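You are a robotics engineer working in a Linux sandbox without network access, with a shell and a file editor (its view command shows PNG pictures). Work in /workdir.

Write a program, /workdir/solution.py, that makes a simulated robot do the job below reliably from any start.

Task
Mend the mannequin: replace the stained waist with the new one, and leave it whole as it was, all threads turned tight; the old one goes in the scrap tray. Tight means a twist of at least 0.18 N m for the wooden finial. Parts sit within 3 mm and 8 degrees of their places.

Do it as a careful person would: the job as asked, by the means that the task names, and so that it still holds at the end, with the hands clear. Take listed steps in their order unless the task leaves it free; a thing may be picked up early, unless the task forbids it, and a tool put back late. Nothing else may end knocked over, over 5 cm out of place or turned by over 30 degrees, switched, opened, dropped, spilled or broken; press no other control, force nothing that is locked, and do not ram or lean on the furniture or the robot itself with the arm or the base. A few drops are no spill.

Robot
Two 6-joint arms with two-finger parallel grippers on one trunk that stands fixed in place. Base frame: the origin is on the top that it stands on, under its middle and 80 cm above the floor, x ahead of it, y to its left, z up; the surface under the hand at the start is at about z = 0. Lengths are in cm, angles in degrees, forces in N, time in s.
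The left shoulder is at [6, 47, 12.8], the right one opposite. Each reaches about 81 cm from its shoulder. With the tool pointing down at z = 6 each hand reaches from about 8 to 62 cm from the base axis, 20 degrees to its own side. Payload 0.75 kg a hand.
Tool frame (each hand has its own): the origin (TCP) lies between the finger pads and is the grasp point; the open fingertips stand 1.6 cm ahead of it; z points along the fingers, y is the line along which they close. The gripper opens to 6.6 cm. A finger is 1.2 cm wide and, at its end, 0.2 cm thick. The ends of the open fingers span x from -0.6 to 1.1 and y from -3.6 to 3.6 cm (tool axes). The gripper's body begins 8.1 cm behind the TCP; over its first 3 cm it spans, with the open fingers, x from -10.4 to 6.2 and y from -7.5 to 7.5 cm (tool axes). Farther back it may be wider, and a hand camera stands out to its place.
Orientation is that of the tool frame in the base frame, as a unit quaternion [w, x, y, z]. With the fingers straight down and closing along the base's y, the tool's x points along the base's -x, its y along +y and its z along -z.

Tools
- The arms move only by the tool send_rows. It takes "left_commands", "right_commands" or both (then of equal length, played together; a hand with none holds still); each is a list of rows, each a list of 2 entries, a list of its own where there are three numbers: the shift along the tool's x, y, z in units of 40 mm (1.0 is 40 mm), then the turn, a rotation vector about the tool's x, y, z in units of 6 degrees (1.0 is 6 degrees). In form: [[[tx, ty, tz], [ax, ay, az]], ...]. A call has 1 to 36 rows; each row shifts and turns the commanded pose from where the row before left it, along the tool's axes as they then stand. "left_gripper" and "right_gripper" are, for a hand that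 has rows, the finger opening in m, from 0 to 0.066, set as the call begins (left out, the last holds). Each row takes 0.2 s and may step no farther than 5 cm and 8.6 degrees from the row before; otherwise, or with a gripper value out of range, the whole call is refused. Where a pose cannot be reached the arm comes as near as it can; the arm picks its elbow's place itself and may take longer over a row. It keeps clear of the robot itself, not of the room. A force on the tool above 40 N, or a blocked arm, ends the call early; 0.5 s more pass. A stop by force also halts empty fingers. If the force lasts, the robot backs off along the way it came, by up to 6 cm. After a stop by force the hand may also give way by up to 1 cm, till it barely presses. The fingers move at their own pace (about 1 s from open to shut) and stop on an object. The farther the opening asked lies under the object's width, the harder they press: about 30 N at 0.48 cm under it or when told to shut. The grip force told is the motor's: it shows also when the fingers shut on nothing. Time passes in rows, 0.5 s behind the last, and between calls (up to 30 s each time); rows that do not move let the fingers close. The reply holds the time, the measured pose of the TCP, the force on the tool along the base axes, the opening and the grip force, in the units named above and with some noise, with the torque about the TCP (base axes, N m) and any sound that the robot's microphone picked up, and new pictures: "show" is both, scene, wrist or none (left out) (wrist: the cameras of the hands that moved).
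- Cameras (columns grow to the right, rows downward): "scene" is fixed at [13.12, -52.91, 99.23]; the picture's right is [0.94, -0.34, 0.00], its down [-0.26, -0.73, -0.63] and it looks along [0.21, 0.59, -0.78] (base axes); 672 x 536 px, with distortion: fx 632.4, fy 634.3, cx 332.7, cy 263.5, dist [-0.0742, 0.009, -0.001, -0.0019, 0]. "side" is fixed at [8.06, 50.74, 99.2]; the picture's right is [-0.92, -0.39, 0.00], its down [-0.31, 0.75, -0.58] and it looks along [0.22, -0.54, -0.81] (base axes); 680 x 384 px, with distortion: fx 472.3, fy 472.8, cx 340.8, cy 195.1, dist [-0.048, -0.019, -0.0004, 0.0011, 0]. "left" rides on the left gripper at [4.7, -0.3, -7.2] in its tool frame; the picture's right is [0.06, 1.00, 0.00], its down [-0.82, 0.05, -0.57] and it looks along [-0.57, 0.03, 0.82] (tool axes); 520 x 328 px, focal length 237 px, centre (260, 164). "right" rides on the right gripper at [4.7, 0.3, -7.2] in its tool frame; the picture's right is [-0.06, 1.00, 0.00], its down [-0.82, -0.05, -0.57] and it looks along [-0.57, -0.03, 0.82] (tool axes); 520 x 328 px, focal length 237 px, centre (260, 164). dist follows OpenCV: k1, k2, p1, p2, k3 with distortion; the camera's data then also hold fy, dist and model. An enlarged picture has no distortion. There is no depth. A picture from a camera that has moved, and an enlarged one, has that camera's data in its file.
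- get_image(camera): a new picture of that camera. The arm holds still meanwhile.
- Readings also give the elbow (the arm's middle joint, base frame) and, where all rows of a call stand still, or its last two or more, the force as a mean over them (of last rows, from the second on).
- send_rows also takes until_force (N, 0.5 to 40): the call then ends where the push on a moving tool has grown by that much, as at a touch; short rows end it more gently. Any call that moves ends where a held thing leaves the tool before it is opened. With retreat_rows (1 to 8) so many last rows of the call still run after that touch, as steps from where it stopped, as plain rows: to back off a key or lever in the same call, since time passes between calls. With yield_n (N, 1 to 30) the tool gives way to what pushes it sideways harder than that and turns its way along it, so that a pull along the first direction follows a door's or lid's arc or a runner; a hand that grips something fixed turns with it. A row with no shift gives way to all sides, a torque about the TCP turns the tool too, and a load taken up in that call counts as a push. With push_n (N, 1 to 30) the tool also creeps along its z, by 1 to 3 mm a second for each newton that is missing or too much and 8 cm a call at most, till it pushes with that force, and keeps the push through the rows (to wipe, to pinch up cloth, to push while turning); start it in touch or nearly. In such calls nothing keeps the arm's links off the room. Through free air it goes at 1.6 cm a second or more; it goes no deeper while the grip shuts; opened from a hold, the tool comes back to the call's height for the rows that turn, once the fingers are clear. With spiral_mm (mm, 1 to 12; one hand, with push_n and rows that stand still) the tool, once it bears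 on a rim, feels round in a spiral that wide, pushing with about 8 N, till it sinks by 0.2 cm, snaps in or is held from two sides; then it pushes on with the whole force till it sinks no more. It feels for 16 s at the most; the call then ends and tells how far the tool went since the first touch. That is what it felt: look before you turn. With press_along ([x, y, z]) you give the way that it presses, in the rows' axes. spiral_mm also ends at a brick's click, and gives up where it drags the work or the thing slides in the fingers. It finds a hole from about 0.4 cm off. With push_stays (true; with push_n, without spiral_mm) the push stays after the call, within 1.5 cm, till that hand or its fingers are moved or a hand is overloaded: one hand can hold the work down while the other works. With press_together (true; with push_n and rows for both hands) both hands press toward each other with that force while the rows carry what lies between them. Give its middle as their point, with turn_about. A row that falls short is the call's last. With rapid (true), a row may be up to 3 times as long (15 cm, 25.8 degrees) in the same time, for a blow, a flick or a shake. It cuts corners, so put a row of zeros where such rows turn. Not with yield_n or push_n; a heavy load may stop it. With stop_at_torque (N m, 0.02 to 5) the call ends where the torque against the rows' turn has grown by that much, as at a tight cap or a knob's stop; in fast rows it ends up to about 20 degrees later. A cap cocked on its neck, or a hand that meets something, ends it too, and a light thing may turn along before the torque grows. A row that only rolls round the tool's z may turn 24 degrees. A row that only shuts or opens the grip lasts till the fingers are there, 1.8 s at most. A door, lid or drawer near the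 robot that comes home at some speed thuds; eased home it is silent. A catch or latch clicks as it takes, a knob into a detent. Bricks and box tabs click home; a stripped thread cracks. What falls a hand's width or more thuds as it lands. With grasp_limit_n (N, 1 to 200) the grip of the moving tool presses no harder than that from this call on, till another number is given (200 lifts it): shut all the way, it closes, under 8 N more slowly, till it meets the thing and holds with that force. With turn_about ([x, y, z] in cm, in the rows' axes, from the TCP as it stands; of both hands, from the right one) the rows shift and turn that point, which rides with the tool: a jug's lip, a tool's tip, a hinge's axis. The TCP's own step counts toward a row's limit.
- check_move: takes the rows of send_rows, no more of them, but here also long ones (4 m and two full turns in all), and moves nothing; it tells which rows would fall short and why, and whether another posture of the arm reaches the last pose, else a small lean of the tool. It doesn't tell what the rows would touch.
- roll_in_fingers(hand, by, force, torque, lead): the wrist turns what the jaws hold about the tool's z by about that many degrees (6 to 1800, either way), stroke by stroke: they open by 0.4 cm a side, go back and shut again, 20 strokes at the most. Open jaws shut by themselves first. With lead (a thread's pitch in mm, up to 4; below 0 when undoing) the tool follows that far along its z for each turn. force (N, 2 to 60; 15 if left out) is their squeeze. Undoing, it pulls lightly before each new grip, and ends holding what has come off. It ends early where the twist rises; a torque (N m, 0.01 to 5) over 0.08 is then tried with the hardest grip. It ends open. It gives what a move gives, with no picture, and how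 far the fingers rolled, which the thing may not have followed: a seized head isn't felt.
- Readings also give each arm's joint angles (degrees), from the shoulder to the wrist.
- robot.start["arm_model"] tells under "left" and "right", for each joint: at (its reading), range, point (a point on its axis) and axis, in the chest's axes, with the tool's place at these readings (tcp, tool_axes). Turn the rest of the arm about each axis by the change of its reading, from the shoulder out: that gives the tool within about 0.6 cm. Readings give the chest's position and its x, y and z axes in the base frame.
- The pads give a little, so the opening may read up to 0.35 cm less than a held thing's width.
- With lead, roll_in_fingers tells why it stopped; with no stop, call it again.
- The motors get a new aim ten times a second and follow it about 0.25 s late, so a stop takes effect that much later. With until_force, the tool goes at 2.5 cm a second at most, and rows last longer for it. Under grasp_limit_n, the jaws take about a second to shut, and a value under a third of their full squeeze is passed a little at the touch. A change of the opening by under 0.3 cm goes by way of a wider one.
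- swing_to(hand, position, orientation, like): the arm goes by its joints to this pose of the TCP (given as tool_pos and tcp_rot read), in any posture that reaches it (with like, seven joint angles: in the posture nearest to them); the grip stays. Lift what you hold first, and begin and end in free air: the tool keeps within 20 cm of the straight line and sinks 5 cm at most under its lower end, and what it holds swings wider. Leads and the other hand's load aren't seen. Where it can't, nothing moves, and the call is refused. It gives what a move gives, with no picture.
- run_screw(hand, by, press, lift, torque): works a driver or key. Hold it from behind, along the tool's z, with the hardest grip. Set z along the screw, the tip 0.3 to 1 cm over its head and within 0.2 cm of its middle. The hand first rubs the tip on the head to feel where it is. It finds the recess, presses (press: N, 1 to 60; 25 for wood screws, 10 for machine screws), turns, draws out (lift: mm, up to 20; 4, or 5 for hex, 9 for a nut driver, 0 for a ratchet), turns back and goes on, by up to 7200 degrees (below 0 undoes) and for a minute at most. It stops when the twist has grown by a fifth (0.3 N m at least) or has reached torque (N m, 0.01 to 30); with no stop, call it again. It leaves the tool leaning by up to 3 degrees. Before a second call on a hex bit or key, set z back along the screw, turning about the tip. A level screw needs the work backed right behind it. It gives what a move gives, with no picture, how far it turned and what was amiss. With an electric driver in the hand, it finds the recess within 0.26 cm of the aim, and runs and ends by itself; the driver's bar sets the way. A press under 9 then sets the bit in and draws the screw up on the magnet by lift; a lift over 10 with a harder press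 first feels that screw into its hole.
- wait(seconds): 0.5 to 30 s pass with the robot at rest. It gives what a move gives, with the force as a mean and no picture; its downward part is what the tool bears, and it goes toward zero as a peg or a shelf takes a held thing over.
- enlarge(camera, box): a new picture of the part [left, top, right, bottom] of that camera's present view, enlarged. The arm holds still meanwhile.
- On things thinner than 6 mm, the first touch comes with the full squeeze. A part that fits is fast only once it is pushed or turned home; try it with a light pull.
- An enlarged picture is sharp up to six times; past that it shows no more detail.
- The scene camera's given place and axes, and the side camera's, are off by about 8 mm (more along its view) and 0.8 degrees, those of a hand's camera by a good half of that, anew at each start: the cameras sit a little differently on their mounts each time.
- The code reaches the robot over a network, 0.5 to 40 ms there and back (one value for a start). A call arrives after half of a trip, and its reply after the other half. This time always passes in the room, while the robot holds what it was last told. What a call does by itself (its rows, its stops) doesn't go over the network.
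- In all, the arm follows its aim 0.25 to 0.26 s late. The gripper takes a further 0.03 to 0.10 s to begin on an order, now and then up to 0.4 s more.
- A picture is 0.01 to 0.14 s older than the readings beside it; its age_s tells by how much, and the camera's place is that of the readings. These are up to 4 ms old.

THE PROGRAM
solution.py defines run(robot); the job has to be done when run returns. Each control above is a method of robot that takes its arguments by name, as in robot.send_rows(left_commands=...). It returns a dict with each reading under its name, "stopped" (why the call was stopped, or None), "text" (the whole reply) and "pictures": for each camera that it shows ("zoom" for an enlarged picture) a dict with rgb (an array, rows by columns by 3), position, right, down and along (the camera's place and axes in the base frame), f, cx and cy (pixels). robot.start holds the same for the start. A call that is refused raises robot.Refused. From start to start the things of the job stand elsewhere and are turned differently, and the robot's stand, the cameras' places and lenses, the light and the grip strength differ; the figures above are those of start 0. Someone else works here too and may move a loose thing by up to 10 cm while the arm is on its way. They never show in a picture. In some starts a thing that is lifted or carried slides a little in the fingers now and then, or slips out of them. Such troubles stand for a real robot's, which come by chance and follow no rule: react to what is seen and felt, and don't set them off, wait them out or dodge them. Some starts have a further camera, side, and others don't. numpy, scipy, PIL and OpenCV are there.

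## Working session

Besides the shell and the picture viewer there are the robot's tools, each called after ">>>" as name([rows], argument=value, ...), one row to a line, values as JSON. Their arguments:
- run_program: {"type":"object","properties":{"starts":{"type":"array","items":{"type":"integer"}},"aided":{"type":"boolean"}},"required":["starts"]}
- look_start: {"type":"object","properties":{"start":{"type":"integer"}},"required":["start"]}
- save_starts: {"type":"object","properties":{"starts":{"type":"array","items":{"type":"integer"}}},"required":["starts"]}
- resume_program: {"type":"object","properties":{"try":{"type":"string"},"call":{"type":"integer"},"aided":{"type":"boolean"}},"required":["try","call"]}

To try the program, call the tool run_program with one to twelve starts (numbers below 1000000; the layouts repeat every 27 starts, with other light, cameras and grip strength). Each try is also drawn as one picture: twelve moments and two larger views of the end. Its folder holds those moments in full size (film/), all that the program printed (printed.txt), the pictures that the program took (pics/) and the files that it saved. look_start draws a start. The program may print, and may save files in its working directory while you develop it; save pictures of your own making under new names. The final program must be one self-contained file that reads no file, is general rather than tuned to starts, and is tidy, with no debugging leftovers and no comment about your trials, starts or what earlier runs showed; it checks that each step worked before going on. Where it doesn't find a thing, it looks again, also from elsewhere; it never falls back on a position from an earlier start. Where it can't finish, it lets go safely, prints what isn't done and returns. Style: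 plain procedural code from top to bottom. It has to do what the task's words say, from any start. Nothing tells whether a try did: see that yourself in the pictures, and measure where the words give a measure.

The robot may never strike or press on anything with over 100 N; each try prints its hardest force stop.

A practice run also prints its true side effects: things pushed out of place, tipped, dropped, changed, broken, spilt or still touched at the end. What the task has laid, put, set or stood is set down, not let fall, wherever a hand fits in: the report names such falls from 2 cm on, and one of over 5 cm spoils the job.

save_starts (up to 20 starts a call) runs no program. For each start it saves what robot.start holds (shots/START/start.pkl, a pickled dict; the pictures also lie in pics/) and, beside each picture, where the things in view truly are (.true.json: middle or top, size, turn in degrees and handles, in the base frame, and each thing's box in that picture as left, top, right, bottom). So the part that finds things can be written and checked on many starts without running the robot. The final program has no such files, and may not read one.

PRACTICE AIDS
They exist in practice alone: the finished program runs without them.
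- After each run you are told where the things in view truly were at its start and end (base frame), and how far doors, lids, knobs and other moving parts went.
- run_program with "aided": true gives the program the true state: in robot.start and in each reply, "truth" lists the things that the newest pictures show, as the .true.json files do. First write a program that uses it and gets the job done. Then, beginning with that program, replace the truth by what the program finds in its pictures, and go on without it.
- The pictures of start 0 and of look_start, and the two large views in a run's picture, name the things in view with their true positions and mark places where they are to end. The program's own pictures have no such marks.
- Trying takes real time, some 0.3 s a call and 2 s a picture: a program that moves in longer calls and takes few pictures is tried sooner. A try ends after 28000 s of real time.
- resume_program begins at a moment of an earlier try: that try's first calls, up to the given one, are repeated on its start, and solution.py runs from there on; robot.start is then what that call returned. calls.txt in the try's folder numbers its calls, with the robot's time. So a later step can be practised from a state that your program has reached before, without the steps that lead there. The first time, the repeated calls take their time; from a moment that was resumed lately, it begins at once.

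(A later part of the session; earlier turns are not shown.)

```bash
cd /workdir && cat dev/p0_head.py dev/p1_shapes.py dev/p2_vision.py
```

```text
import cv2
import numpy as np
from scipy.sparse.csgraph import dijkstra
from scipy.spatial.transform import Rotation

UP = np.array([0.0, 0.0, 1.0])


class Setback(Exception):
    """A step did not go as it should."""


# ---------------------------------------------------------------- poses (4 x 4, cm and degrees)

def turn(vector):
    return Rotation.from_rotvec(np.radians(np.array(vector, float))).as_matrix()


def turn_of(matrix):
    return np.degrees(Rotation.from_matrix(matrix).as_rotvec())


def pose(place=(0, 0, 0), axes=np.eye(3)):
    result = np.eye(4)
    result[:3, :3], result[:3, 3] = axes, place
    return result


def upright(x, y, z, yaw):
    return pose([x, y, z], turn([0, 0, yaw]))


def shifted(frame, shift):
    return pose(frame[:3, 3] + shift, frame[:3, :3])


def inverse(frame):
    return pose(-frame[:3, :3].T @ frame[:3, 3], frame[:3, :3].T)


def carry(frame, points):
    return np.asarray(points, float) @ frame[:3, :3].T + frame[:3, 3]


def unit(vector):
    return vector / (np.linalg.norm(vector, axis=-1, keepdims=True) + 1e-12)


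def wrap(angle):
    return (angle + 180) % 360 - 180


def heading(vector):
    return np.degrees(np.arctan2(vector[1], vector[0]))


def yaw_of(frame):
    return heading(frame[:3, 0])


def tilt_of(frame):
    return np.degrees(np.arccos(np.clip(frame[2, 2], -1, 1)))


def levelled(frame, pivot):
    """The frame set upright about one of its points."""
    axes = turn([0, 0, yaw_of(frame)])
    return pose(carry(frame, pivot) - axes @ pivot, axes)


def offset(frame, other):
    """The shift and the turn that take the other pose to this one."""
    return np.r_[frame[:3, 3] - other[:3, 3], turn_of(frame[:3, :3] @ other[:3, :3].T)]


def gap(one, other):
    """The distance and the angle between two poses."""
    return np.linalg.norm(offset(one, other).reshape(2, 3), axis=1)


def between(start, end, step, angle=6):
    """Evenly spaced poses on the straight way from one pose to another, the first left out."""
    count = int(np.ceil(max(1, *gap(start, end) / [step, angle])))
    whole = offset(end, start)
    return [stepped(start, share * whole, start[:3, 3]) for share in np.arange(1, count + 1) / count]


def stepped(frame, step, pivot):
    """The frame turned by step[3:] about the pivot and shifted by step[:3]."""
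    axes = turn(step[3:])
    return pose(pivot + step[:3] - axes @ pivot, axes) @ frame


# ---------------------------------------------------------------- the things' shapes

EDGE, CREASE, SEAM, TAPE = range(4)
SEAMS = [(-90, TAPE)] + [(angle, SEAM) for angle in (0, 180, -127.5, -52.5, 52.5, 127.5)]
FINGERTIP = 1.6
COLOURS = {
    "cloth": [(-1.6, 1), (0.14, 0.37), (0.03, 0.17)],
    "stained": [(-2.0, 1), (0.24, 0.65), (0.05, 0.26)],
    "wood": [(-2.2, 0.3), (0.4, 1.1), (0.26, 0.66)],
    "red": [(-2.0, 0.3), (0.55, 2), (0.66, 2)],
    "black": [(-4, -0.85), (-0.2, 0.3), (-0.15, 0.2)],
    "bare": [(-0.8, 0.5), (-0.13, 0.12), (-0.08, 0.07)],
}


def corners(half_x, half_y, z):
    return np.array([(half_x, half_y, z), (-half_x, half_y, z), (-half_x, -half_y, z), (half_x, -half_y, z)])


def rectangle(half_x, half_y, z, normal):
    points = corners(half_x, half_y, z)
    return [(points[i - 1], points[i], normal, normal) for i in range(4)]


def bar(*levels):
    """The edges of a bar through rectangles (half sizes and height), each with the normals of its two faces."""
    rims = [corners(*level) for level in levels]
    faces = [[unit(np.cross(low[i] - low[i - 1], high[i] - low[i])) for i in range(4)]
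             for low, high in zip(rims, rims[1:])]
    faces = [[-UP] * 4] + faces + [[UP] * 4]
    edges = [(rim[i - 1], rim[i], below[i], above[i])
             for rim, below, above in zip(rims, faces, faces[1:]) for i in range(4)]
    return edges + [(low[i - 1], high[i - 1], face[i], face[i - 1])
                    for low, high, face in zip(rims, rims[1:], faces[1:]) for i in range(4)]


def ringed(rings, colour):
    """A shape from its rings: height, half length, half depth, offset toward the back.

    Its blocks (middle and half sizes, with round ends) enclose it."""
    rings = np.array(rings, float)
    blocks = [(0, (low[3] + high[3]) / 2, (low[0] + high[0]) / 2, *np.maximum(low, high)[1:3], (high[0] - low[0]) / 2)
              for low, high in zip(rings, rings[1:])]
    shape = {"rings": rings, "blocks": blocks, "size": (*rings[:, 1:3].max(0), rings[-1, 0])}
    return {**shape, "colour": colour} if colour else shape


def section(rings, colour="cloth"):
    bore = rectangle(0.74, 0.49, 0, -UP) + rectangle(0.74, 0.49, rings[-1][0], UP)
    return {**ringed(rings, colour), "seams": SEAMS, "edges": bore}


def turned(profile, colour):
    return ringed([(z, radius, radius, 0) for z, radius in profile], colour)


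def open_box(half_x, half_y, height, colour):
    walls = [(side * half_x, 0, height / 2, 0.2, half_y, height / 2) for side in (1, -1)]
    walls += [(0, side * half_y, height / 2, half_x, 0.2, height / 2) for side in (1, -1)]
    return {"edges": bar((half_x - 0.15, half_y - 0.15, 0.1), (half_x - 0.05, half_y - 0.05, height)),
            "colour": colour, "blocks": walls, "size": (half_x, half_y, height)}


def post_above(low):
    """The shapes that show of the stand's post above a height: the bar with its taper, and the stud."""
    stud = turned([(24.8, 0.28), (25.88, 0.28), (POST_TOP, 0.2)], None)
    post = {"edges": bar((0.7, 0.45, low), (0.7, 0.45, 24.05), (0.3, 0.3, 24.8))[4:] if low < 24 else [],
            "blocks": [(0, 0, 12.4, 0.8, 0.6, 12.4)]}
    return [post, stud]


def fingers(opening):
    """The outline of the fingertips in the tool's frame."""
    edges = []
    for side in (1, -1):
        corners = np.array([(1.36, 1.23, -0.73), (0.92, 0.02, 1.6), (-0.06, -0.01, 1.51), (-1.3, 0.35, -1.95)])
        corners[:, 1] = side * (corners[:, 1] + opening / 2)
        edges += [(corners[i], corners[i + 1], UP, -UP) for i in range(3)]
    return {"edges": edges}


WAIST = [(0, 3.83, 2.72, 0), (1.55, 3.28, 2.38, 0), (2.56, 3.3, 2.38, 0), (4, 3.58, 2.47, 0)]
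SHAPES = {
    "base": turned([(0, 7.18), (0.82, 7.17), (1, 6.2), (1.3, 4.6), (1.8, 2)], "black"),
    "hip": section([(0, 4.63, 3.11, 0), (2.28, 4.87, 3.37, 0), (4.31, 4.52, 3.08, 0), (6, 3.83, 2.72, 0)]),
    "stained waist": section(WAIST, "stained"),
    "new waist": section(WAIST),
    "bust": section([(0, 3.6, 2.47, 0), (1.5, 4.02, 2.66, -0.13), (2.62, 4.25, 2.95, -0.36), (5, 4.57, 2.46, 0)]),
    "shoulder": section([(0, 4.56, 2.47, 0), (1.6, 5.27, 2.04, 0), (2.8, 1.81, 1.6, 0)]),
    "neck": section([(0, 1.81, 1.6, 0), (0.88, 1.5, 1.48, 0), (2.2, 1.45, 1.45, 0)]),
    "finial": turned([(0, 1.45), (1.33, 1.45), (1.74, 1.31), (2.2, 0.55), (2.48, 0.56), (2.76, 0.74),
                      (3.15, 0.6), (3.4, 0.13)], "wood"),
    "tray": open_box(7.5, 6, 3, "red"),
}
SEAT = {"hip": 4.8, "stained waist": 10.8, "new waist": 10.8, "bust": 14.8, "shoulder": 19.8, "neck": 22.6,
        "finial": 24.8}
POST_TOP = 26.0


# ---------------------------------------------------------------- pictures

PLANES = np.float32([[0.35, 1, 1], [0.45, 0, -1], [0.2, -1, 0]])


def view_of(picture):
    """A picture with its camera's data and its logarithmic planes: light, red less blue, red less green."""
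    frame = pose(picture["position"], np.stack([picture[k] for k in ("right", "down", "along")], 1))
    frame[:3, :3] = Rotation.from_matrix(frame[:3, :3]).as_matrix()
    rgb = picture["rgb"].astype(np.float32) + 20
    return {"frame": frame, "f": np.array([picture["f"], picture.get("fy", picture["f"])]),
            "centre": np.array([picture["cx"], picture["cy"]]) - 0.5, "dist": picture.get("dist", np.zeros(5)),
            "rgb": rgb, "planes": np.log(rgb) @ PLANES, "size": np.array(rgb.shape[1::-1])}


def project(view, points):
    local = (np.asarray(points, float) - view["frame"][:3, 3]) @ view["frame"][:3, :3]
    flat = np.clip(local[..., :2] / np.maximum(local[..., 2:], 0.1), -1.6, 1.6)
    if np.any(view["dist"]):
        k1, k2, p1, p2, _ = view["dist"]
        x, y = flat[..., 0], flat[..., 1]
        r2 = np.minimum(x * x + y * y, 1.2)
        scale = 1 + k1 * r2 + k2 * r2 * r2
        flat = np.stack([x * scale + 2 * p1 * x * y + p2 * (r2 + 2 * x * x),
                         y * scale + 2 * p2 * x * y + p1 * (r2 + 2 * y * y)], -1)
    return view["centre"] + view["f"] * flat


def in_picture(view, pixels, margin=2):
    return np.all((pixels > margin) & (pixels < view["size"] - 1 - margin), -1)


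def sample(image, pixels):
    """The image's values at a two-dimensional array of pixel positions."""
    return cv2.remap(image, pixels.astype(np.float32), None, cv2.INTER_LINEAR,
                     borderMode=cv2.BORDER_REPLICATE)


def pixels_per_cm(view, point):
    return view["f"][0] / max(1.0, (point - view["frame"][:3, 3]) @ view["frame"][:3, 2])


# ---------------------------------------------------------------- what a shape looks like

def surface(shape, level, angle):
    """Points on a stack of rings; level counts the rings from the foot, angle goes round."""
    rings = shape["rings"]
    z, a, b, offset = (np.interp(level, np.arange(len(rings)), column) for column in rings.T)
    x, y = np.cos(angle), np.sin(angle)
    return np.stack(np.broadcast_arrays(a * x, b * y + offset * np.abs(y), z), -1)


def skin(shape):
    """Points all round the rings of a shape."""
    return surface(shape, np.arange(len(shape["rings"]))[:, None], np.radians(np.arange(0, 360, 15))).reshape(-1, 3)


def facing(shape, level, angle, eye):
    """The cosine between the surface's normal and the line of sight."""
    point = surface(shape, level, angle)
    normal = np.cross(surface(shape, level, angle + 1e-3) - point, surface(shape, level + 1e-3, angle) - point)
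    return np.sum(unit(normal * 1e6) * unit(eye - point), -1)


def contains(shape, points, margin):
    z, a, b, offset = shape["rings"].T
    height = points[..., 2]
    x = points[..., 0] / np.maximum(np.interp(height, z, a) - margin, 1e-3)
    depth = np.interp(height, z, b) + np.sign(points[..., 1]) * np.interp(height, z, offset)
    y = points[..., 1] / np.maximum(depth - margin, 1e-3)
    return (height > z[0] + margin) & (height < z[-1] - margin) & (x * x + y * y < 1)


def ring_marks(shape, eye, spacing):
    """Level, angle, direction (0 upward, 1 round) and kind of the lines that show on a shape."""
    rings, marks = shape["rings"], []
    last = len(rings) - 1
    count = int(np.clip(2 * np.pi * rings[:, 1:3].mean() / spacing, 24, 120))
    angles = (np.arange(count) + 0.5) * 2 * np.pi / count
    for band in range(last):
        count = max(1, int(np.linalg.norm(rings[band + 1, :3] - rings[band, :3]) / spacing))
        levels = band + (np.arange(count) + 0.5) / count
        cosine = facing(shape, levels[:, None], angles[None], eye)
        following = np.roll(cosine, -1, 1)
        for i, j in zip(*np.nonzero(cosine * following < 0)):
            share = cosine[i, j] / (cosine[i, j] - following[i, j])
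            marks.append((levels[i], angles[j] + share * (angles[1] - angles[0]), 0, EDGE))
        for seam, kind in shape.get("seams", ()):
            shown = facing(shape, levels, np.radians(seam), eye) > 0.3
            marks += [(level, np.radians(seam), 0, kind) for level in levels[shown]]
    for ring in range(last + 1):
        below = facing(shape, ring - 0.01, angles, eye) > 0 if ring else np.full(len(angles), eye[2] < rings[0, 0])
        above = (facing(shape, ring + 0.01, angles, eye) > 0 if ring < last
                 else np.full(len(angles), eye[2] > rings[-1, 0]))
        every = max(1, int(rings[:, 1:3].mean() / max(rings[ring, 1:3].mean(), 0.1)))
        marks += [(ring, angle, 1, EDGE) for angle in angles[below != above][::every]]
        if ring in (0, last):
            marks += [(ring, angle, 1, CREASE) for angle in angles[below & above][::every]]
    return np.array(marks, float).reshape(-1, 4)


def along_line(start, end, spacing):
    start, end = np.array(start, float), np.array(end, float)
    count = max(2, int(np.linalg.norm(end - start) / spacing))
    points = start + ((np.arange(count) + 0.5) / count)[:, None] * (end - start)
    return points, np.tile(unit(end - start), (count, 1))


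def shape_lines(shape, eye, spacing):
    """Points, directions and kinds of the lines on a shape, in its own frame, seen from the eye."""
    pieces = []
    if "rings" in shape:
        level, angle, around, kind = ring_marks(shape, eye, spacing).T
        points = surface(shape, level, angle)
        ahead = surface(shape, level + 1e-3 * (1 - around), angle + 1e-3 * around)
        pieces.append((points, unit((ahead - points) * 1e3), kind))
    for start, end, one_side, other_side in shape.get("edges", ()):
        sight = unit(eye - np.array(start))
        shown = [sight @ side > 0.02 for side in (one_side, other_side)]
        if any(shown):
            points, directions = along_line(start, end, spacing / 2)
            pieces.append((points, directions, np.full(len(points), CREASE if all(shown) else EDGE)))
    if not pieces:
        return np.zeros((0, 3)), np.zeros((0, 3)), np.zeros(0)
    return tuple(np.concatenate(column) for column in zip(*pieces))


def hidden(points, eye, solids):
    """Which points lie behind one of the solids, each a shape with its pose."""
    reach = np.linalg.norm(eye - points, axis=1)
    steps = np.geomspace(0.12, np.minimum(0.95 * reach, 45), 48).T
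    rays = points[:, None] + steps[..., None] * unit(eye - points)[:, None]
    result = np.zeros(len(points), bool)
    for shape, frame in solids:
        if "rings" in shape:
            result |= contains(shape, carry(inverse(frame), rays), 0.03).any(1)
        elif "opening" in shape:
            x, y, z = np.moveaxis(carry(inverse(frame), rays), -1, 0)
            back, out = FINGERTIP + 0.1 - z, np.abs(y) - shape["opening"] / 2
            result |= ((back > 0) & (np.abs(x) < 0.8 + 0.45 * back) & (out > 0) & (out < 0.6 + 0.5 * back)).any(1)
    return result


def body_lines(view, body, frame, others=(), spacing=None):
    """The visible lines of a body (shapes with their poses in it), in the body's frame."""
    eye = view["frame"][:3, 3]
    solids = [(shape, frame @ place) for shape, place in body]
    spacing = spacing or max(0.1, 5 / pixels_per_cm(view, solids[-1][1][:3, 3]))
    points, directions, kinds, owners = [], [], [], []
    for index, (shape, place) in enumerate(body):
        point, direction, kind = shape_lines(shape, carry(inverse(frame @ place), eye), spacing)
        points.append(carry(place, point))
        directions.append(direction @ place[:3, :3].T)
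        kinds.append(kind)
        owners.append(np.full(len(kind), index))
    points, directions, kinds, owners = map(np.concatenate, (points, directions, kinds, owners))
    placed = carry(frame, points)
    keep = in_picture(view, project(view, placed), 4)
    keep &= np.abs(np.sum(directions @ frame[:3, :3].T * unit(placed - eye), 1)) < 0.97
    keep[keep] = ~hidden(placed[keep], eye, solids + list(others))
    return points[keep], directions[keep], kinds[keep].astype(int), owners[keep]


def line_pixels(view, frame, points, directions):
    pixels = project(view, carry(frame, points))
    tangents = unit(project(view, carry(frame, points + 0.01 * directions)) - pixels)
    return pixels, tangents


def line_evidence(view, pixels, tangents, kinds, scale, reach):
    """How strongly (0 to 1) each line shows at each half-pixel offset across it."""
    widths = {SEAM: max(1.3, 0.075 * scale), TAPE: max(1.6, 0.19 * scale)}
    pad = max(12, int(2 * max(widths.values())) + 5)
    offsets = np.arange(-2 * reach - pad, 2 * reach + pad + 1) / 2
    normals = tangents[:, ::-1] * [1, -1]
    grid = pixels[:, None] + offsets[None, :, None] * normals[:, None]
    profile = sum(sample(view["rgb"], grid + k * tangents[:, None]) for k in (-2, -1, 0, 1, 2)) / 5
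    profile = cv2.GaussianBlur(profile, (7, 1), 1.0)
    rise = (np.roll(profile, -2, 1) - np.roll(profile, 2, 1)) / cv2.GaussianBlur(profile, (41, 1), 9.0)
    rise, profile = np.linalg.norm(rise @ PLANES * [1, 1.6, 1.6], axis=-1), np.log(profile) @ PLANES
    strength = rise / np.where(kinds == CREASE, 0.08, 0.11)[:, None]
    for kind, limit in ((SEAM, 0.07), (TAPE, 0.45)):
        gap = int(round(2 * widths[kind]))
        light = cv2.blur(profile[..., 0], (gap // 4 * 2 + 1, 1))
        left, right = np.roll(light, gap, 1) - light, np.roll(light, -gap, 1) - light
        dip = np.minimum((left + right) / 2, 1.6 * np.minimum(left, right))
        strength = np.where((kinds == kind)[:, None], np.maximum(dip, 0) / limit, strength)
    strength = np.where(in_picture(view, grid, 1), strength, 0)
    return offsets[pad:-pad], normals, strength[:, pad:-pad]


def line_peaks(offsets, strength):
    """The four best places of each line, to a fraction of a pixel, and their worth."""
    left, middle, right = strength[:, :-2], strength[:, 1:-1], strength[:, 2:]
    peak = np.where((middle > left) & (middle >= right), middle, 0)
    shift = np.clip(0.25 * (left - right) / np.minimum(left - 2 * middle + right, -1e-6), -0.25, 0.25)
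    best = np.argsort(-peak, 1)[:, :4]
    peak = np.take_along_axis(peak, best, 1)
    return np.take_along_axis(offsets[1:-1] + shift, best, 1), peak ** 2 / (1 + peak ** 2)


def refine(views, body, frame, prior, spread, pivot, others=(), reaches=(8, 5, 3)):
    """Draws the body's lines onto those in the views; gives the pose, the share of lines met and the covariance.

    The pose is held to the prior by the spread (cm and degrees) about the pivot, a point of the body."""
    for reach in reaches:
        centre = carry(frame, pivot)
        slopes, places, worth, noise = [], [], [], []
        for view in views:
            points, directions, kinds, _ = body_lines(view, body, frame, others)
            if len(points) < 8:
                continue
            scale = pixels_per_cm(view, carry(frame, points.mean(0)))
            pixels, tangents = line_pixels(view, frame, points, directions)
            offsets, normals, strength = line_evidence(view, pixels, tangents, kinds, scale, reach + 1)
            place, value = line_peaks(offsets, strength)
            moved = [project(view, carry(stepped(frame, 0.01 * axis, centre), points)) for axis in np.eye(6)]
            slopes.append(np.stack([np.sum((m - pixels) * normals, 1) / 0.01 for m in moved], 1))
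            places.append(place)
            worth.append(value)
            noise.append(np.full(len(points), 0.45 + 0.012 * scale))
        if not slopes:
            return frame, 0.0, None
        slopes, places, worth, noise = map(np.concatenate, (slopes, places, worth, noise))
        away = np.concatenate([centre - carry(prior, pivot), turn_of(frame[:3, :3] @ prior[:3, :3].T)])
        stiffness, step = np.diag(1 / np.square(spread)), np.zeros(6)
        for width in np.geomspace(reach / 2, reach / 6, 7):
            width = np.maximum(width, noise)
            misses = places - (slopes @ step)[:, None]
            votes = worth * np.exp(-0.5 * (misses / width[:, None]) ** 2)
            total = votes.sum(1) + 1e-9
            weights = total / (total + 0.25) / (3 * width) ** 2
            pull = slopes.T @ (weights * (votes * misses).sum(1) / total) - stiffness @ (away + step)
            covariance = np.linalg.inv(slopes.T @ (weights[:, None] * slopes) + stiffness)
            step += covariance @ pull
        frame = stepped(frame, step, centre)
    misses = places - (slopes @ step)[:, None]
    return frame, float((worth * np.exp(-0.5 * (misses / (1.5 * noise[:, None])) ** 2)).max(1).mean()), covariance


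def table_white(view):
    """The colour of the bare table top, as this camera shows it."""
    x, y = np.meshgrid(np.arange(8.0, 56), np.arange(-60.0, 60))
    pixels = project(view, np.stack([x, y, 0 * x], -1))
    values = sample(view["planes"], pixels)[in_picture(view, pixels)]
    values = values[values[:, 0] > np.percentile(values[:, 0], 45)]
    return np.median(values[values[:, 0] <= np.percentile(values[:, 0], 85)], 0)


def colour_map(view, colour):
    """How well (0 to 1) each pixel has this colour."""
    values = cv2.GaussianBlur(view["planes"], (0, 0), 0.8) - view["white"]
    low, high = np.array(COLOURS[colour], np.float32).T
    inside = np.minimum(values - low, high - values) / np.float32([0.3, 0.06, 0.04]) + 0.5
    return np.clip(inside.min(-1), 0, 1).astype(np.float32)


def line_maps(view, scale, kinds):
    """For each kind of line and each of eight directions, how strongly it shows at each pixel."""
    def slope(image, dx, dy):
        return cv2.Sobel(image, cv2.CV_32F, dx, dy, ksize=3, scale=1 / (8 if dx + dy == 1 else 4))

    maps = {}
    for kind in kinds:
        blur = {SEAM: max(0.8, 0.045 * scale), TAPE: max(1.0, 0.1 * scale)}.get(kind, max(0.8, 0.03 * scale))
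        image = cv2.GaussianBlur(view["planes"] * np.float32([1, 1.6, 1.6]), (0, 0), blur)
        size = np.hypot(blur, 0.7)
        if kind == EDGE:
            gx, gy = slope(image, 1, 0), slope(image, 0, 1)
            xx, xy, yy = (np.sum(product, -1) for product in (gx * gx, gx * gy, gy * gy))
        else:
            gx, gy, xx, xy, yy = (slope(image[..., 0], *order) for order in ((1, 0), (0, 1), (2, 0), (1, 1), (0, 2)))
        for direction in range(8):
            c, s = float(np.cos(direction * np.pi / 8)), float(np.sin(direction * np.pi / 8))
            across, along = s * s * xx - 2 * s * c * xy + c * c * yy, c * c * xx + 2 * s * c * xy + s * s * yy
            if kind == EDGE:
                strength = (np.sqrt(np.abs(across)) - 1.5 * np.sqrt(np.abs(along))) * size / 0.035
            else:
                strength = (across - np.abs(along)) * size ** 2 - np.abs(c * gy - s * gx) * size
                strength /= 0.025 if kind == SEAM else 0.2
            strength = np.maximum(strength, 0).astype(np.float32) ** 2
            maps[kind, direction] = strength / (1 + strength)
    return maps


def body_patches(view, body, frame, others):
    """Points spread over the visible surface of a body, in its frame, and their colours."""
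    eye, points, colours = view["frame"][:3, 3], [np.zeros((0, 3))], []
    for shape, place in body:
        if "rings" in shape and "colour" in shape:
            rings = shape["rings"]
            heights = np.linspace(rings[0, 0], rings[-1, 0], 7)[1:-1:2]
            level, angle = np.meshgrid(np.interp(heights, rings[:, 0], np.arange(len(rings))), np.arange(0.2, 6.3, 0.45))
            shown = facing(shape, level, angle, carry(inverse(frame @ place), eye)) > 0.25
            found = [surface(shape, level[shown], angle[shown])]
            for end, sign in ((0, -1), (len(rings) - 1, 1)):
                if "seams" in shape and sign * (carry(inverse(frame @ place), eye)[2] - rings[end, 0]) > 3:
                    found.append(surface(shape, end, np.arange(0.2, 6.3, 0.45)) * [0.75, 0.75, 1])
            points.append(carry(place, np.concatenate(found)))
            colours += [shape["colour"]] * len(points[-1])
    points = np.concatenate(points)
    keep = ~hidden(carry(frame, points), eye, [(shape, frame @ place) for shape, place in body] + list(others))
    return points[keep], np.array(colours)[keep]


def search(view, body, priors, spread, pivot, others=(), tries=40):
    """Slides the body over the whole range of each prior; gives the best poses with their priors."""
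    scale = pixels_per_cm(view, carry(priors[0], pivot))
    sets = [body_lines(view, body, prior, others) for prior in priors]
    extent = max([np.ptp(lines[0], axis=0).max() for lines in sets if len(lines[0])], default=0)
    if extent == 0:
        return []
    shrink = min(1.0, 70 / (extent * scale))
    reach = int(np.clip(3 * max(spread[:3]) * scale * shrink, 4, 60))
    cell = int(round(2 / shrink)) | 1
    size = tuple(int(n) for n in np.round(view["size"] * shrink))
    ratio = np.array(size) / view["size"]

    def coarse(image, widen):
        image = cv2.resize(cv2.dilate(image, np.ones((cell, cell))) if widen else image, size, interpolation=cv2.INTER_AREA)
        if widen:
            image = cv2.GaussianBlur(image, (0, 0), 0.7) - 0.6 * cv2.GaussianBlur(image, (0, 0), 6)
        return cv2.copyMakeBorder(image, *[2 * reach + 1] * 4, cv2.BORDER_CONSTANT, value=0 if widen else 0.3)

    kinds = {EDGE} | {kind for lines in sets for kind in lines[2] if kind != CREASE}
    maps = {key: coarse(image, True) for key, image in line_maps(view, scale, kinds).items()}
    maps.update({(colour, 0): 0.5 * coarse(colour_map(view, colour), False)
                 for colour in {shape["colour"] for shape, _ in body if "colour" in shape}})
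    shifts = np.arange(-reach, reach + 1)
    shifts = np.stack(np.meshgrid(shifts, shifts), -1) / (scale * shrink) @ view["frame"][:3, :2].T
    generator, found = np.random.default_rng(0), []
    for prior, (points, directions, kinds, _) in zip(priors, sets):
        if len(points) < 20:
            continue
        chosen = generator.permutation(len(points))[:200]
        points, directions, kinds = points[chosen], directions[chosen], np.where(kinds == CREASE, EDGE, kinds)[chosen]
        patches, colours = body_patches(view, body, prior, others)
        weights = np.r_[np.full(len(points), 1 / len(points)), np.full(len(patches), 1 / max(1, len(patches)))]
        for attempt in range(tries):
            step = generator.normal(size=6) * spread * (attempt > 0)
            step[:3] = (step[:3] @ view["frame"][:3, 2]) * view["frame"][:3, 2]
            frame = stepped(prior, step, carry(prior, pivot))
            pixels, tangents = line_pixels(view, frame, points, directions)
            keys = list(zip(kinds, np.round(np.arctan2(*tangents.T[::-1]) * 8 / np.pi).astype(int) % 8))
            keys += [(colour, 0) for colour in colours]
            pixels = np.concatenate([pixels, project(view, carry(frame, patches))])
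            cells = np.clip(np.round((pixels + 0.5) * ratio - 0.5).astype(int) + reach + 1, 0, np.array(size) + 2 * reach + 1)
            score = -0.006 * (np.sum(((shifts + step[:3]) / spread[:3]) ** 2, -1) + np.sum((step[3:] / spread[3:]) ** 2))
            for key, (u, v), weight in zip(keys, cells, weights):
                score += weight * maps[key][v:v + 2 * reach + 1, u:u + 2 * reach + 1]
            best = np.unravel_index(np.argmax(score), score.shape)
            found.append((score[best], shifted(frame, shifts[best]), prior))
    found.sort(key=lambda entry: -entry[0])
    return [(frame, prior, 1 / shrink) for _, frame, prior in found]


def locate(views, body, priors, spread, pivot, others=(), tries=40, rivals=3):
    """The pose of the body that suits the views best, near one of the priors, with its score and covariance."""
    spread, pivot, best, started = np.array(spread, float), np.array(pivot, float), (priors[0], 0.0, None), []
    corners = pivot + 3 * np.r_[np.eye(3), -np.eye(3)]
    for frame, prior, cell in search(views[0], body, priors, spread, pivot, others, tries):
        if any(np.abs(carry(frame, corners) - carry(other, corners)).max() < 0.5 for other in started):
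            continue
        started.append(frame)
        reaches = (int(2.5 * cell) + 4, int(1.5 * cell) + 3, int(0.7 * cell) + 3, 3)
        best = max(best, refine(views, body, frame, prior, spread, pivot, others, reaches), key=lambda fit: fit[1])
        if len(started) == rivals:
            break
    return best
```

```bash
cd /workdir && cat dev/p3_kin.py dev/p4_motion.py dev/p5_plan.py
```

```text
# ---------------------------------------------------------------- the arms' geometry

SIDE = {"left": 1, "right": -1}
UPPER_ARM, FOREARM, HAND = np.array([5.955, 30.0]), 30.0, 20.0
PAD = np.array([0.47, 0, 0.96])
JOINT_LOW = np.array([-170, -100, 20, -168, 10, -168])
JOINT_HIGH = np.array([170, 67, 155, 168, 122, 168])


def shoulder_of(hand):
    return np.array([6.0, 47.0 * SIDE[hand], 12.8])


def arm_chain(hand, joints):
    """The elbow, the wrist and the tool's pose at these joint angles."""
    base = turn([0, 0, joints[0]])
    elbow = shoulder_of(hand) + base @ turn([0, joints[1], 0]) @ [UPPER_ARM[0], 0, UPPER_ARM[1]]
    forearm = base @ turn([0, joints[1] + joints[2], 0])
    wrist = elbow + FOREARM * forearm[:, 2]
    axes = forearm @ turn([0, 0, joints[3]]) @ turn([0, joints[4], 0]) @ turn([0, 0, joints[5]])
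    return elbow, wrist, pose(wrist + HAND * axes[:, 2], axes)


def joints_for(hand, tool):
    """The joint angles for a tool pose, with the elbow up and the wrist not flipped, or None."""
    reach = tool[:3, 3] - HAND * tool[:3, 2] - shoulder_of(hand)
    out, span, upper = np.hypot(*reach[:2]), np.linalg.norm(reach), np.linalg.norm(UPPER_ARM)
    cosine = (span ** 2 - upper ** 2 - FOREARM ** 2) / (2 * upper * FOREARM)
    if abs(cosine) >= 1:
        return None
    bend, offset = np.arccos(cosine), np.arctan2(*UPPER_ARM)
    lift = np.arctan2(out, reach[2]) - np.arctan2(FOREARM * np.sin(bend), upper + FOREARM * cosine)
    first = [heading(reach), np.degrees(lift - offset), np.degrees(bend + offset)]
    rest = (turn([0, 0, first[0]]) @ turn([0, first[1] + first[2], 0])).T @ tool[:3, :3]
    return np.array(first + [heading(rest[:, 2]), np.degrees(np.arccos(np.clip(rest[2, 2], -1, 1))),
                             heading([-rest[2, 0], rest[2, 1]])])


def tool_pose(place, bearing, lean):
    """The tool with its pads at the place, leaning from straight down toward the bearing, its camera below."""
    return pose(place, turn([0, 0, bearing]) @ turn([0, 180 - lean, 0])) @ pose(-PAD)


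def backed(tool, distance):
    return tool @ pose([0, 0, -distance])


# ---------------------------------------------------------------- moving the arms

ARMS = {}
JOINT_FRICTION = np.array([0.15, 0.6, 0.3, 0.15, 0.25, 0.15])
JOINT_PLAY = np.array([0.15, 0.12, 0.2, 0.5, 0.4, 0.5])
ERROR_SPREAD = np.array([1.5, 1.5, 1.5, 3, 2, 3, 1.5, 1.5, 0.3])
ERROR_DRIFT = np.array([0.05, 0.05, 0.05, 0.15, 0.15, 0.15, 0.05, 0.05, 0.05])
FULLY_OPEN = 6.6


def note(reply):
    for hand, arm in ARMS.items():
        if hand + "_tool_pos" in reply:
            w, x, y, z = reply[hand + "_tcp_rot"]
            arm["read"] = pose(reply[hand + "_tool_pos"], Rotation.from_quat([x, y, z, w]).as_matrix())
            arm["joints"] = joints_for(hand, arm["read"])
            arm["opening"] = reply[hand + "_grip_width"]
            arm["force"] = np.array(reply[hand + "_contact_force"])
            arm["torque"] = np.array(reply[hand + "_ft_torque"])
    return reply


def set_up_arms(robot):
    """An arm's error is what its six joints (degrees) and its foot (cm) differ by from the readings."""
    for hand, side in SIDE.items():
        axes = [[0.06 * side, -0.8118, -0.5808], [0.9982, 0.049 * side, 0.0344 * side], [0, -0.5818, 0.8133]]
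        ARMS[hand] = {"mount": pose([4.94, -0.3 * side, -7.3], Rotation.from_matrix(axes).as_matrix()),
                      "white": table_white(view_of(robot.start["pictures"][hand])),
                      "sag": np.array([0, -0.5, 0, 0, 0, 0]), "error": np.zeros(9),
                      "doubt": np.diag(ERROR_SPREAD ** 2), "held": None, "barred": []}
    note(robot.start)
    for arm in ARMS.values():
        arm["aim"] = arm["read"]


def tool_of(hand, change=0):
    """Where the tool truly is, as far as the arm's error is known."""
    error = ARMS[hand]["error"] + change
    return shifted(arm_chain(hand, ARMS[hand]["joints"] + error[:6])[2], error[6:])


def posture_for(hand, tool):
    """The joint readings at which the tool truly has this pose, or None."""
    error = ARMS[hand]["error"]
    joints = joints_for(hand, shifted(tool, -error[6:]))
    return None if joints is None else joints - error[:6]


def send(robot, hand, aims, **options):
    """Sends the hand's command through these poses; gives the reason if it was stopped."""
    arm, rows, last = ARMS[hand], [], ARMS[hand]["aim"]
    for aim in aims:
        for following in between(last, aim, 4.9, 8.5):
            step = inverse(last) @ following
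            shift, angles = step[:3, 3].round(2), turn_of(step[:3, :3]).round(2)  # as finely as the robot takes them
            rows.append([(shift / 4).tolist(), (angles / 6).tolist()])
            last = last @ pose(shift, turn(angles))
    for first in range(0, len(rows), 36):
        reply = note(robot.send_rows(**{hand + "_commands": rows[first:first + 36]}, **options))
        if reply["stopped"] or "out of reach" in reply["text"]:
            arm["aim"] = arm["read"]
            return "out of reach" if "out of reach" in reply["text"] else reply["stopped"]
    arm["aim"] = last
    return None


def follow(robot, hand, path, learn=True, **options):
    """Plays a path of joint angles, each joint's command leading by as much as friction holds it back."""
    arm = ARMS[hand]
    if any(joints is None for joints in path):
        return "out of reach"
    angles = np.array([arm["joints"]] + path)
    steps = np.diff(angles, axis=0)
    travelled = np.abs(angles[1:] - angles[np.maximum(np.arange(len(steps)) - 2, 0)])
    leads = arm["sag"] + JOINT_FRICTION * np.sign(steps) * np.clip(travelled / JOINT_PLAY, 0, 1)
    commands = list(angles[1:] + leads)
    commands[-1:] = [commands[-1] - share * steps[-1] for share in (0.4, 0.15, 0.04, 0)]
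    stopped = send(robot, hand, [arm_chain(hand, command)[2] for command in commands], **options)
    if stopped == "out of reach":
        arm["barred"].append(path[-1])
    if learn and not stopped:
        arm["sag"] = np.clip(arm["sag"] + 0.7 * (path[-1] - arm["joints"]), -5, 5)
    return stopped


def expect_free(stopped):
    if stopped:
        raise Setback("the arm was stopped: " + stopped)


def glide(robot, hand, goal, step=1.5, learn=True):
    """Moves the tool in a straight line."""
    expect_free(follow(robot, hand, [posture_for(hand, tool) for tool in between(tool_of(hand), goal, step)], learn))


def settle(robot, hand, goal, step=1.5, within=0.15):
    """Moves the tool in a straight line and corrects it till it is there."""
    for _ in range(3):
        glide(robot, hand, goal, step)
        if np.all(gap(tool_of(hand), goal) < [within, 7 * within]):
            break


def set_grip(robot, hand, opening, force=200):
    send(robot, hand, [ARMS[hand]["aim"]], **{hand + "_gripper": opening / 100}, grasp_limit_n=force)


# ---------------------------------------------------------------- where things are, and room for the arms

THINGS = {}  # the poses of what stands on the table
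STACK = {}  # the heights of the parts on the stand's post
TABLE_GRID = (85, 50)
TABLE = np.array([(7.0 + column, row - 42.0, 0.0) for row, column in np.ndindex(TABLE_GRID)])
PARKING = np.all((np.abs(TABLE - [34, 0, 0]) <= [16, 32, 0]) & (TABLE % 2 == 0), 1)
TRUNK = {"blocks": [(0, 0, 50, 4.5, 4.5, 50), (0, 0, 6, 6, 6, 6), (6, 47, 8, 11, 11, 8), (6, -47, 8, 11, 11, 8)]}
FRONT_LIMIT = 57
HAND_BALLS = np.array([(0.5, 3.6, 0.7, 0.8), (0.5, -3.6, 0.7, 0.8), (0.3, 4.4, -2, 1.5), (0.3, -4.4, -2, 1.5),
                       (0, 5, -5.5, 2), (0, -5, -5.5, 2), (4.9, 0, -7.6, 1.5), (3, 0, -10.5, 2.5),
                       (0, 5.3, -9.8, 2.3), (0, -5.3, -9.8, 2.3), (0, 0, -10.5, 3), (-5, 0, -10.3, 2.3),
                       (-8.5, 0, -10.2, 2.1), (0, 0, -15, 3.5)])
GRIP_HEIGHT = {"finial": 1.1, "neck": 1.25, "shoulder": 1.25, "bust": 2.9, "stained waist": 2.4, "new waist": 2.4}
ROUND = ("finial", "neck")
HOVER = 8
FLIP = upright(0, 0, 0, 180)


def frame_of(name):
    return THINGS[name] if name in THINGS else shifted(THINGS["stand"], STACK[name] * UP)


def forget(name):
    THINGS.pop(name, None)
    STACK.pop(name, None)


def body_of(name, without=None):
    """A thing as shapes with their poses in it; the stand counts with the parts on it."""
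    if name != "stand":
        return [(SHAPES[name], np.eye(4))]
    top = max(height + SHAPES[part]["size"][2] for part, height in STACK.items())
    return [(shape, np.eye(4)) for shape in post_above(top) + [SHAPES["base"]]] + [
        (SHAPES[part], pose(height * UP)) for part, height in STACK.items() if part != without]


def solids(without=None):
    """The shapes of all known things but one, with their poses."""
    return [(shape, frame @ place) for name, frame in THINGS.items() if name != without
            for shape, place in body_of(name, without)]


def obstacles(without=None):
    blocks = [(inverse(frame @ pose(block[:3])), block[3:])
              for shape, frame in solids(without) + [(TRUNK, np.eye(4))] for block in shape["blocks"]]
    return tuple(map(np.array, zip(*blocks)))


def distances(points, blocks):
    """How far each point lies from the nearest block."""
    frames, halves = blocks
    local = np.abs(np.einsum("bij,pj->pbi", frames[:, :3, :3], points) + frames[:, :3, 3])
    radius = halves[:, :2].min(1)
    aside = np.linalg.norm(np.maximum(local[..., :2] - halves[:, :2] + radius[:, None], 0), axis=-1) - radius
    above = local[..., 2] - halves[:, 2]
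    return np.where((aside > 0) & (above > 0), np.hypot(aside, above), np.maximum(aside, above)).min(1)


def arm_balls(hand, joints, held=None):
    """The middles and radii of balls that enclose the hand, the forearm and what is held."""
    error = ARMS[hand]["error"]
    elbow, wrist, tool = arm_chain(hand, joints + error[:6])
    balls = [np.c_[carry(tool, HAND_BALLS[:, :3]), HAND_BALLS[:, 3]], np.c_[np.linspace(wrist, elbow, 7), np.full(7, 4)]]
    if held:
        length, depth, height = SHAPES[held[0]]["size"]
        middles = [(x * (length - depth), 0, max(height / 2, depth - 0.5)) for x in (-1, 0, 1)]
        balls.append(np.c_[carry(tool @ held[1], middles), np.full(3, depth + 0.3)])
    balls = np.concatenate(balls)
    return balls[:, :3] + error[6:], balls[:, 3]


def room(hand, joints, blocks, held=None):
    """The least distance of the arm, and of what it holds, from the things and the table."""
    points, radii = arm_balls(hand, joints, held)
    return min((distances(points, blocks) - radii).min(), (points[:, 2] - radii)[2:].min(),
               (FRONT_LIMIT + 0.3 * points[:, 2] - points[:, 0] - radii).min())


def leeway(joints):
    """How many degrees the joints have left to their limits."""
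    return -1 if joints is None else np.minimum(joints - JOINT_LOW, JOINT_HIGH - joints).min()


def ease(hand, tools, blocks, held=None):
    """How comfortably (up to 30) the arm takes all these tool poses; 0 if it cannot."""
    postures = []
    for tool in tools:
        postures.append(posture_for(hand, tool))
        if leeway(postures[-1]) <= 0 or any(np.abs(postures[-1] - other).max() < 10 for other in ARMS[hand]["barred"]):
            return 0
    least = min(room(hand, joints, blocks, held) for joints in postures)
    return 0 if least < 0.3 else min(20, *map(leeway, postures)) * min(1.5, 0.5 + least / 2)


def best_pose(hands, tools):
    """The hand and the pose that it takes most comfortably; the earlier poses are preferred."""
    blocks = obstacles()
    choices = [(min(15, ease(hand, [tool], blocks, ARMS[hand]["held"])), hand, tool) for tool in tools for hand in hands]
    best = max(choices, key=lambda choice: choice[0])
    if best[0] == 0:
        raise Setback("no pose to look from is within reach")
    return best[1:]


def strides(start, end):
    """How many rows it takes from one posture to another."""
    return np.max(np.abs(end - start) / [4, 4, 5, 7, 7, 7], -1)


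def joint_path(start, end):
    return list(np.linspace(start, end, int(strides(start, end)) + 2)[1:])


def postures_above(hand, tool):
    """Postures with the tool raised to several heights, drawn toward the shoulder where it has to be."""
    inward = unit((shoulder_of(hand) - tool[:3, 3]) * [1, 1, 0])
    found = []
    for height, least in ((20, 0), (30, 0), (40, 0), (tool[2, 3] + 4, 8), (36, 12)):
        raised = (posture_for(hand, shifted(tool, (height - tool[2, 3]) * UP + pull * inward))
                  for pull in range(least, 25, 4))
        if height > tool[2, 3]:
            found += [joints for joints in raised if leeway(joints) > 0][:1]
    return found


def is_clear(hand, start, end, blocks):
    """Whether the arm keeps its distance on the way between two postures; near a tight end less will do."""
    held, path = ARMS[hand]["held"], joint_path(start, end)
    first, last = (room(hand, joints, blocks, held) - 0.4 for joints in (start, end))
    return all(room(hand, joints, blocks, held) > min(2.5, first + 0.2 * done, last + 0.2 * (len(path) - done))
               for done, joints in enumerate(path, 1))


def travel(robot, hand, goal):
    """Takes the arm by its joints to a pose, on the shortest way that keeps clear of the things."""
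    arm, side, blocks, end = ARMS[hand], SIDE[hand], obstacles(), posture_for(hand, goal)
    if end is None:
        raise Setback("a pose is out of reach")
    stops = postures_above(hand, tool_of(hand)) + postures_above(hand, goal)
    stops += [joints_for(hand, tool_pose([x, y * side, z], bearing * side, 30))
              for x in (16, 26, 38) for y in (14, 30) for z in (24, 38) for bearing in (-35, -90)]
    stops = [joints for joints in stops if leeway(joints) > 0 and room(hand, joints, blocks, arm["held"]) > 2]
    stops = np.array([arm["joints"], end] + stops)
    lengths = strides(stops[:, None], stops[None]) + 2
    while True:
        following = dijkstra(lengths, indices=1, return_predecessors=True)[1]
        if following[0] < 0:
            arm["barred"].append(end)
            raise Setback("there is no free way for the " + hand + " arm")
        legs = [(0, following[0])]
        while legs[-1][1] != 1:
            legs.append((legs[-1][1], following[legs[-1][1]]))
        blocked = [(i, j) for i, j in legs if not is_clear(hand, stops[i], stops[j], blocks)]
        if not blocked:
            return expect_free(follow(robot, hand, [joints for i, j in legs for joints in joint_path(stops[i], stops[j])]))
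        for i, j in blocked:
            lengths[i, j] = lengths[j, i] = np.inf


def rest(robot, hand):
    """Takes the arm aside, where it hides nothing."""
    goal = tool_pose([47, 57 * SIDE[hand], 14], 14 * SIDE[hand], 0)
    if gap(tool_of(hand), goal)[0] > 4:
        travel(robot, hand, goal)


def make_room_for(robot, hand):
    for other in SIDE:
        if other != hand:
            rest(robot, other)


# ---------------------------------------------------------------- choosing grips and places

def grip_point(name):
    rings, height = SHAPES[name]["rings"], GRIP_HEIGHT[name]
    return np.array([0, np.interp(height, rings[:, 0], rings[:, 3]), height])


def grips_for(name):
    """The ways to hold a part: the hand, how well the way is liked and the tool's pose in the part's frame.

    Sections are held across their depth; the round parts can be held from any side."""
    leans = {20: 0.9, 45: 0.3, 60: 0.25} if name == "finial" else {45: 1, 58: 0.93, 32: 0.93, 12: 0.83}
    bearings = range(0, 360, 45 if name in ROUND else 180)
    return [(hand, liking * (0.3 if name == "neck" and bearing % 180 else 1), tool_pose(grip_point(name), bearing, lean))
            for lean, liking in leans.items() for hand in SIDE for bearing in bearings]


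def over_post(frame):
    return np.linalg.norm(frame[:2, 3] - THINGS["stand"][:2, 3]) < 2


def raised(frame):
    """Where a part is clear of the post, or of its neighbours on the table."""
    height = POST_TOP + 2.5 if over_post(frame) else 7.5 + 2.5 * (1 - frame[2, 2])
    return shifted(frame, (height - frame[2, 3]) * UP)


def tipped(name, angle):
    """A part's pose on the table when it is tipped by this angle about its length."""
    frame = pose(axes=turn([angle, 0, 0]))
    return shifted(frame, -carry(frame, SHAPES[name]["size"][2] / 2 * UP) * [1, 1, 0]
                   - carry(frame, skin(SHAPES[name]))[:, 2].min() * UP)


def has_fallen(frame):
    return tilt_of(frame) > 25


def usable(grips, frame, blocks):
    """The grips by which a part can be taken from, or set at, this pose, each with its ease; the best first."""
    rated = []
    for way in grips:
        hand, liking, grip = way
        tool = frame @ grip
        tools = [tool, backed(tool, HOVER / 2), backed(tool, HOVER), between(tool, raised(frame) @ grip, 6)[0],
                 raised(frame) @ grip]
        line = np.linspace(shoulder_of(hand), frame[:3, 3], 20) - THINGS["stand"][:3, 3]
        passing = 1 if over_post(frame) else min(1, np.linalg.norm(line[:-2, :2], axis=1).min() / 15) ** 2
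        rated.append((ease(hand, tools, blocks) * passing * liking, way))
    return sorted((entry for entry in rated if entry[0] > 0), key=lambda entry: -entry[0])


def parking_places(name, near, bare):
    """Places on the bare table with room round them for the part and the fingers, the best first."""
    length = SHAPES[name]["size"][0]
    chosen = PARKING & (bare > length + 1.5)
    places = TABLE[chosen]
    around = distances(places + UP, obstacles(name)) - length
    cost = 0.15 * np.linalg.norm(places - near, axis=1) - np.minimum(around, 8) - 2 * np.minimum(bare[chosen], 6.5)
    return places[around > 1.5][np.argsort(cost[around > 1.5])]


def plan_parking(name, takes, gives, near, bare, resting=np.eye(4)):
    """A place on the table that a part can be set at by one of the takes, and taken from by one of the gives."""
    blocks, best = obstacles(name), (0, None, None)
    for place in parking_places(name, near, bare)[:100]:
        for yaw in range(0, 360, 30):
            frame = upright(*place, yaw) @ resting
            leg = usable(takes, frame, blocks)
            onward = usable(gives, frame, blocks) if leg and gives else leg
            if onward and min(leg[0][0], onward[0][0]) > best[0]:
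                best = min(leg[0][0], onward[0][0]), leg[0][1], frame
        if best[0] and best[0] > 16 * best[1][1]:
            break
    return best


def plan_leg(name, goals, bare):
    """The grip and the end pose for a part: one of the goals, or else a place on the table on the way."""
    blocks, grips = obstacles(name), grips_for(name)
    takes = usable(grips, frame_of(name), blocks)
    direct = [(min(taking, giving), way, goal) for taking, way in takes for goal in goals
              for giving, _ in usable([way], goal, blocks)]
    best = max(direct, key=lambda choice: choice[0], default=(0,))
    gives = {id(way): (rating, way) for goal in goals[:3] for rating, way in usable(grips, goal, blocks)}
    gives = sorted(gives.values(), key=lambda entry: -entry[0])
    for share in (0.6, 0.1):
        if takes and best[0] <= 6:
            firsts, seconds = ([way for rating, way in rated if rating > share * rated[0][0]] for rated in (takes, gives))
            rating, way, place = plan_parking(name, firsts[:4], seconds, frame_of(name)[:3, 3], bare)
            for taking, taken in takes:
                if taken is way and min(rating, taking) > best[0]:
                    best = min(rating, taking), way, place
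    if best[0] == 0:
        raise Setback("there is no way to move the " + name)
    return best[1:]


def righting_grips(name, tilt, yaw):
    """For a part tipped about its axis at that yaw: grips to turn it, the tilt to leave it at, and grips to shift it.

    A lying section is rolled about its length till it settles the rest of the way by itself.
    All else swings by a quarter turn about the line between the pads."""
    if name in ROUND or tilt == 180:
        turning = [tool_pose(grip_point(name), yaw - 90, tilt - lean) for lean in (45, 35, 55)]
        shifting = [tool_pose(grip_point(name), yaw - 90 + aside, tilt - lean)
                    for lean in (0, 25, -25) for aside in ((0, 25, -25) if name in ROUND else (0,))]
        left_at = tilt - 90
    else:
        _, depth, height = SHAPES[name]["size"]
        top = upright(0, 0, 0, yaw) @ pose([0, depth - 1.5, height / 2], turn([-90, 0, 0]))
        turning, shifting = ([top @ tool_pose([0, 0, 0], 0, lean) for lean in leans] for leans in ((0,), (25, -25)))
        left_at = 45 if name == "shoulder" else 34
    turning, shifting = ([(hand, 1, grip @ roll) for grip in grips for roll in (np.eye(4), FLIP) for hand in SIDE]
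                         for grips in (turning, shifting))
    return turning, left_at, shifting


def plan_righting(name, bare):
    """The grip and the end pose that turn a fallen part toward upright, or lay it where that can be done."""
    frame, blocks = THINGS[name], obstacles(name)
    if tilt_of(frame) > 145:
        tilt, yaws = 180, range(90, 360, 90 if name in ROUND else 180)
    else:
        tilt, up = 90, heading(frame[2, :3]) - 90
        yaws = [up if name in ROUND else 180 * round(up / 180)]
    choices = [(yaw, *righting_grips(name, tilt, yaw)) for yaw in yaws]
    plans = [(yaw, turning, left_at, []) for yaw, turning, left_at, _ in choices]
    plans += [(yaw, shifting, tilt_of(frame), turning) for yaw, turning, _, shifting in choices]
    for least in (3, 0):
        for yaw, grips, left_at, gives in plans:
            takes = [way for rating, way in usable(grips, frame, blocks) if rating > least][:4]
            resting = tipped(name, left_at) @ upright(0, 0, 0, -yaw)
            rating, way, goal = plan_parking(name, takes, gives, frame[:3, 3], bare, resting)
            if rating > least:
                return way, goal
    raise Setback("there is no way to stand up the " + name)
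```

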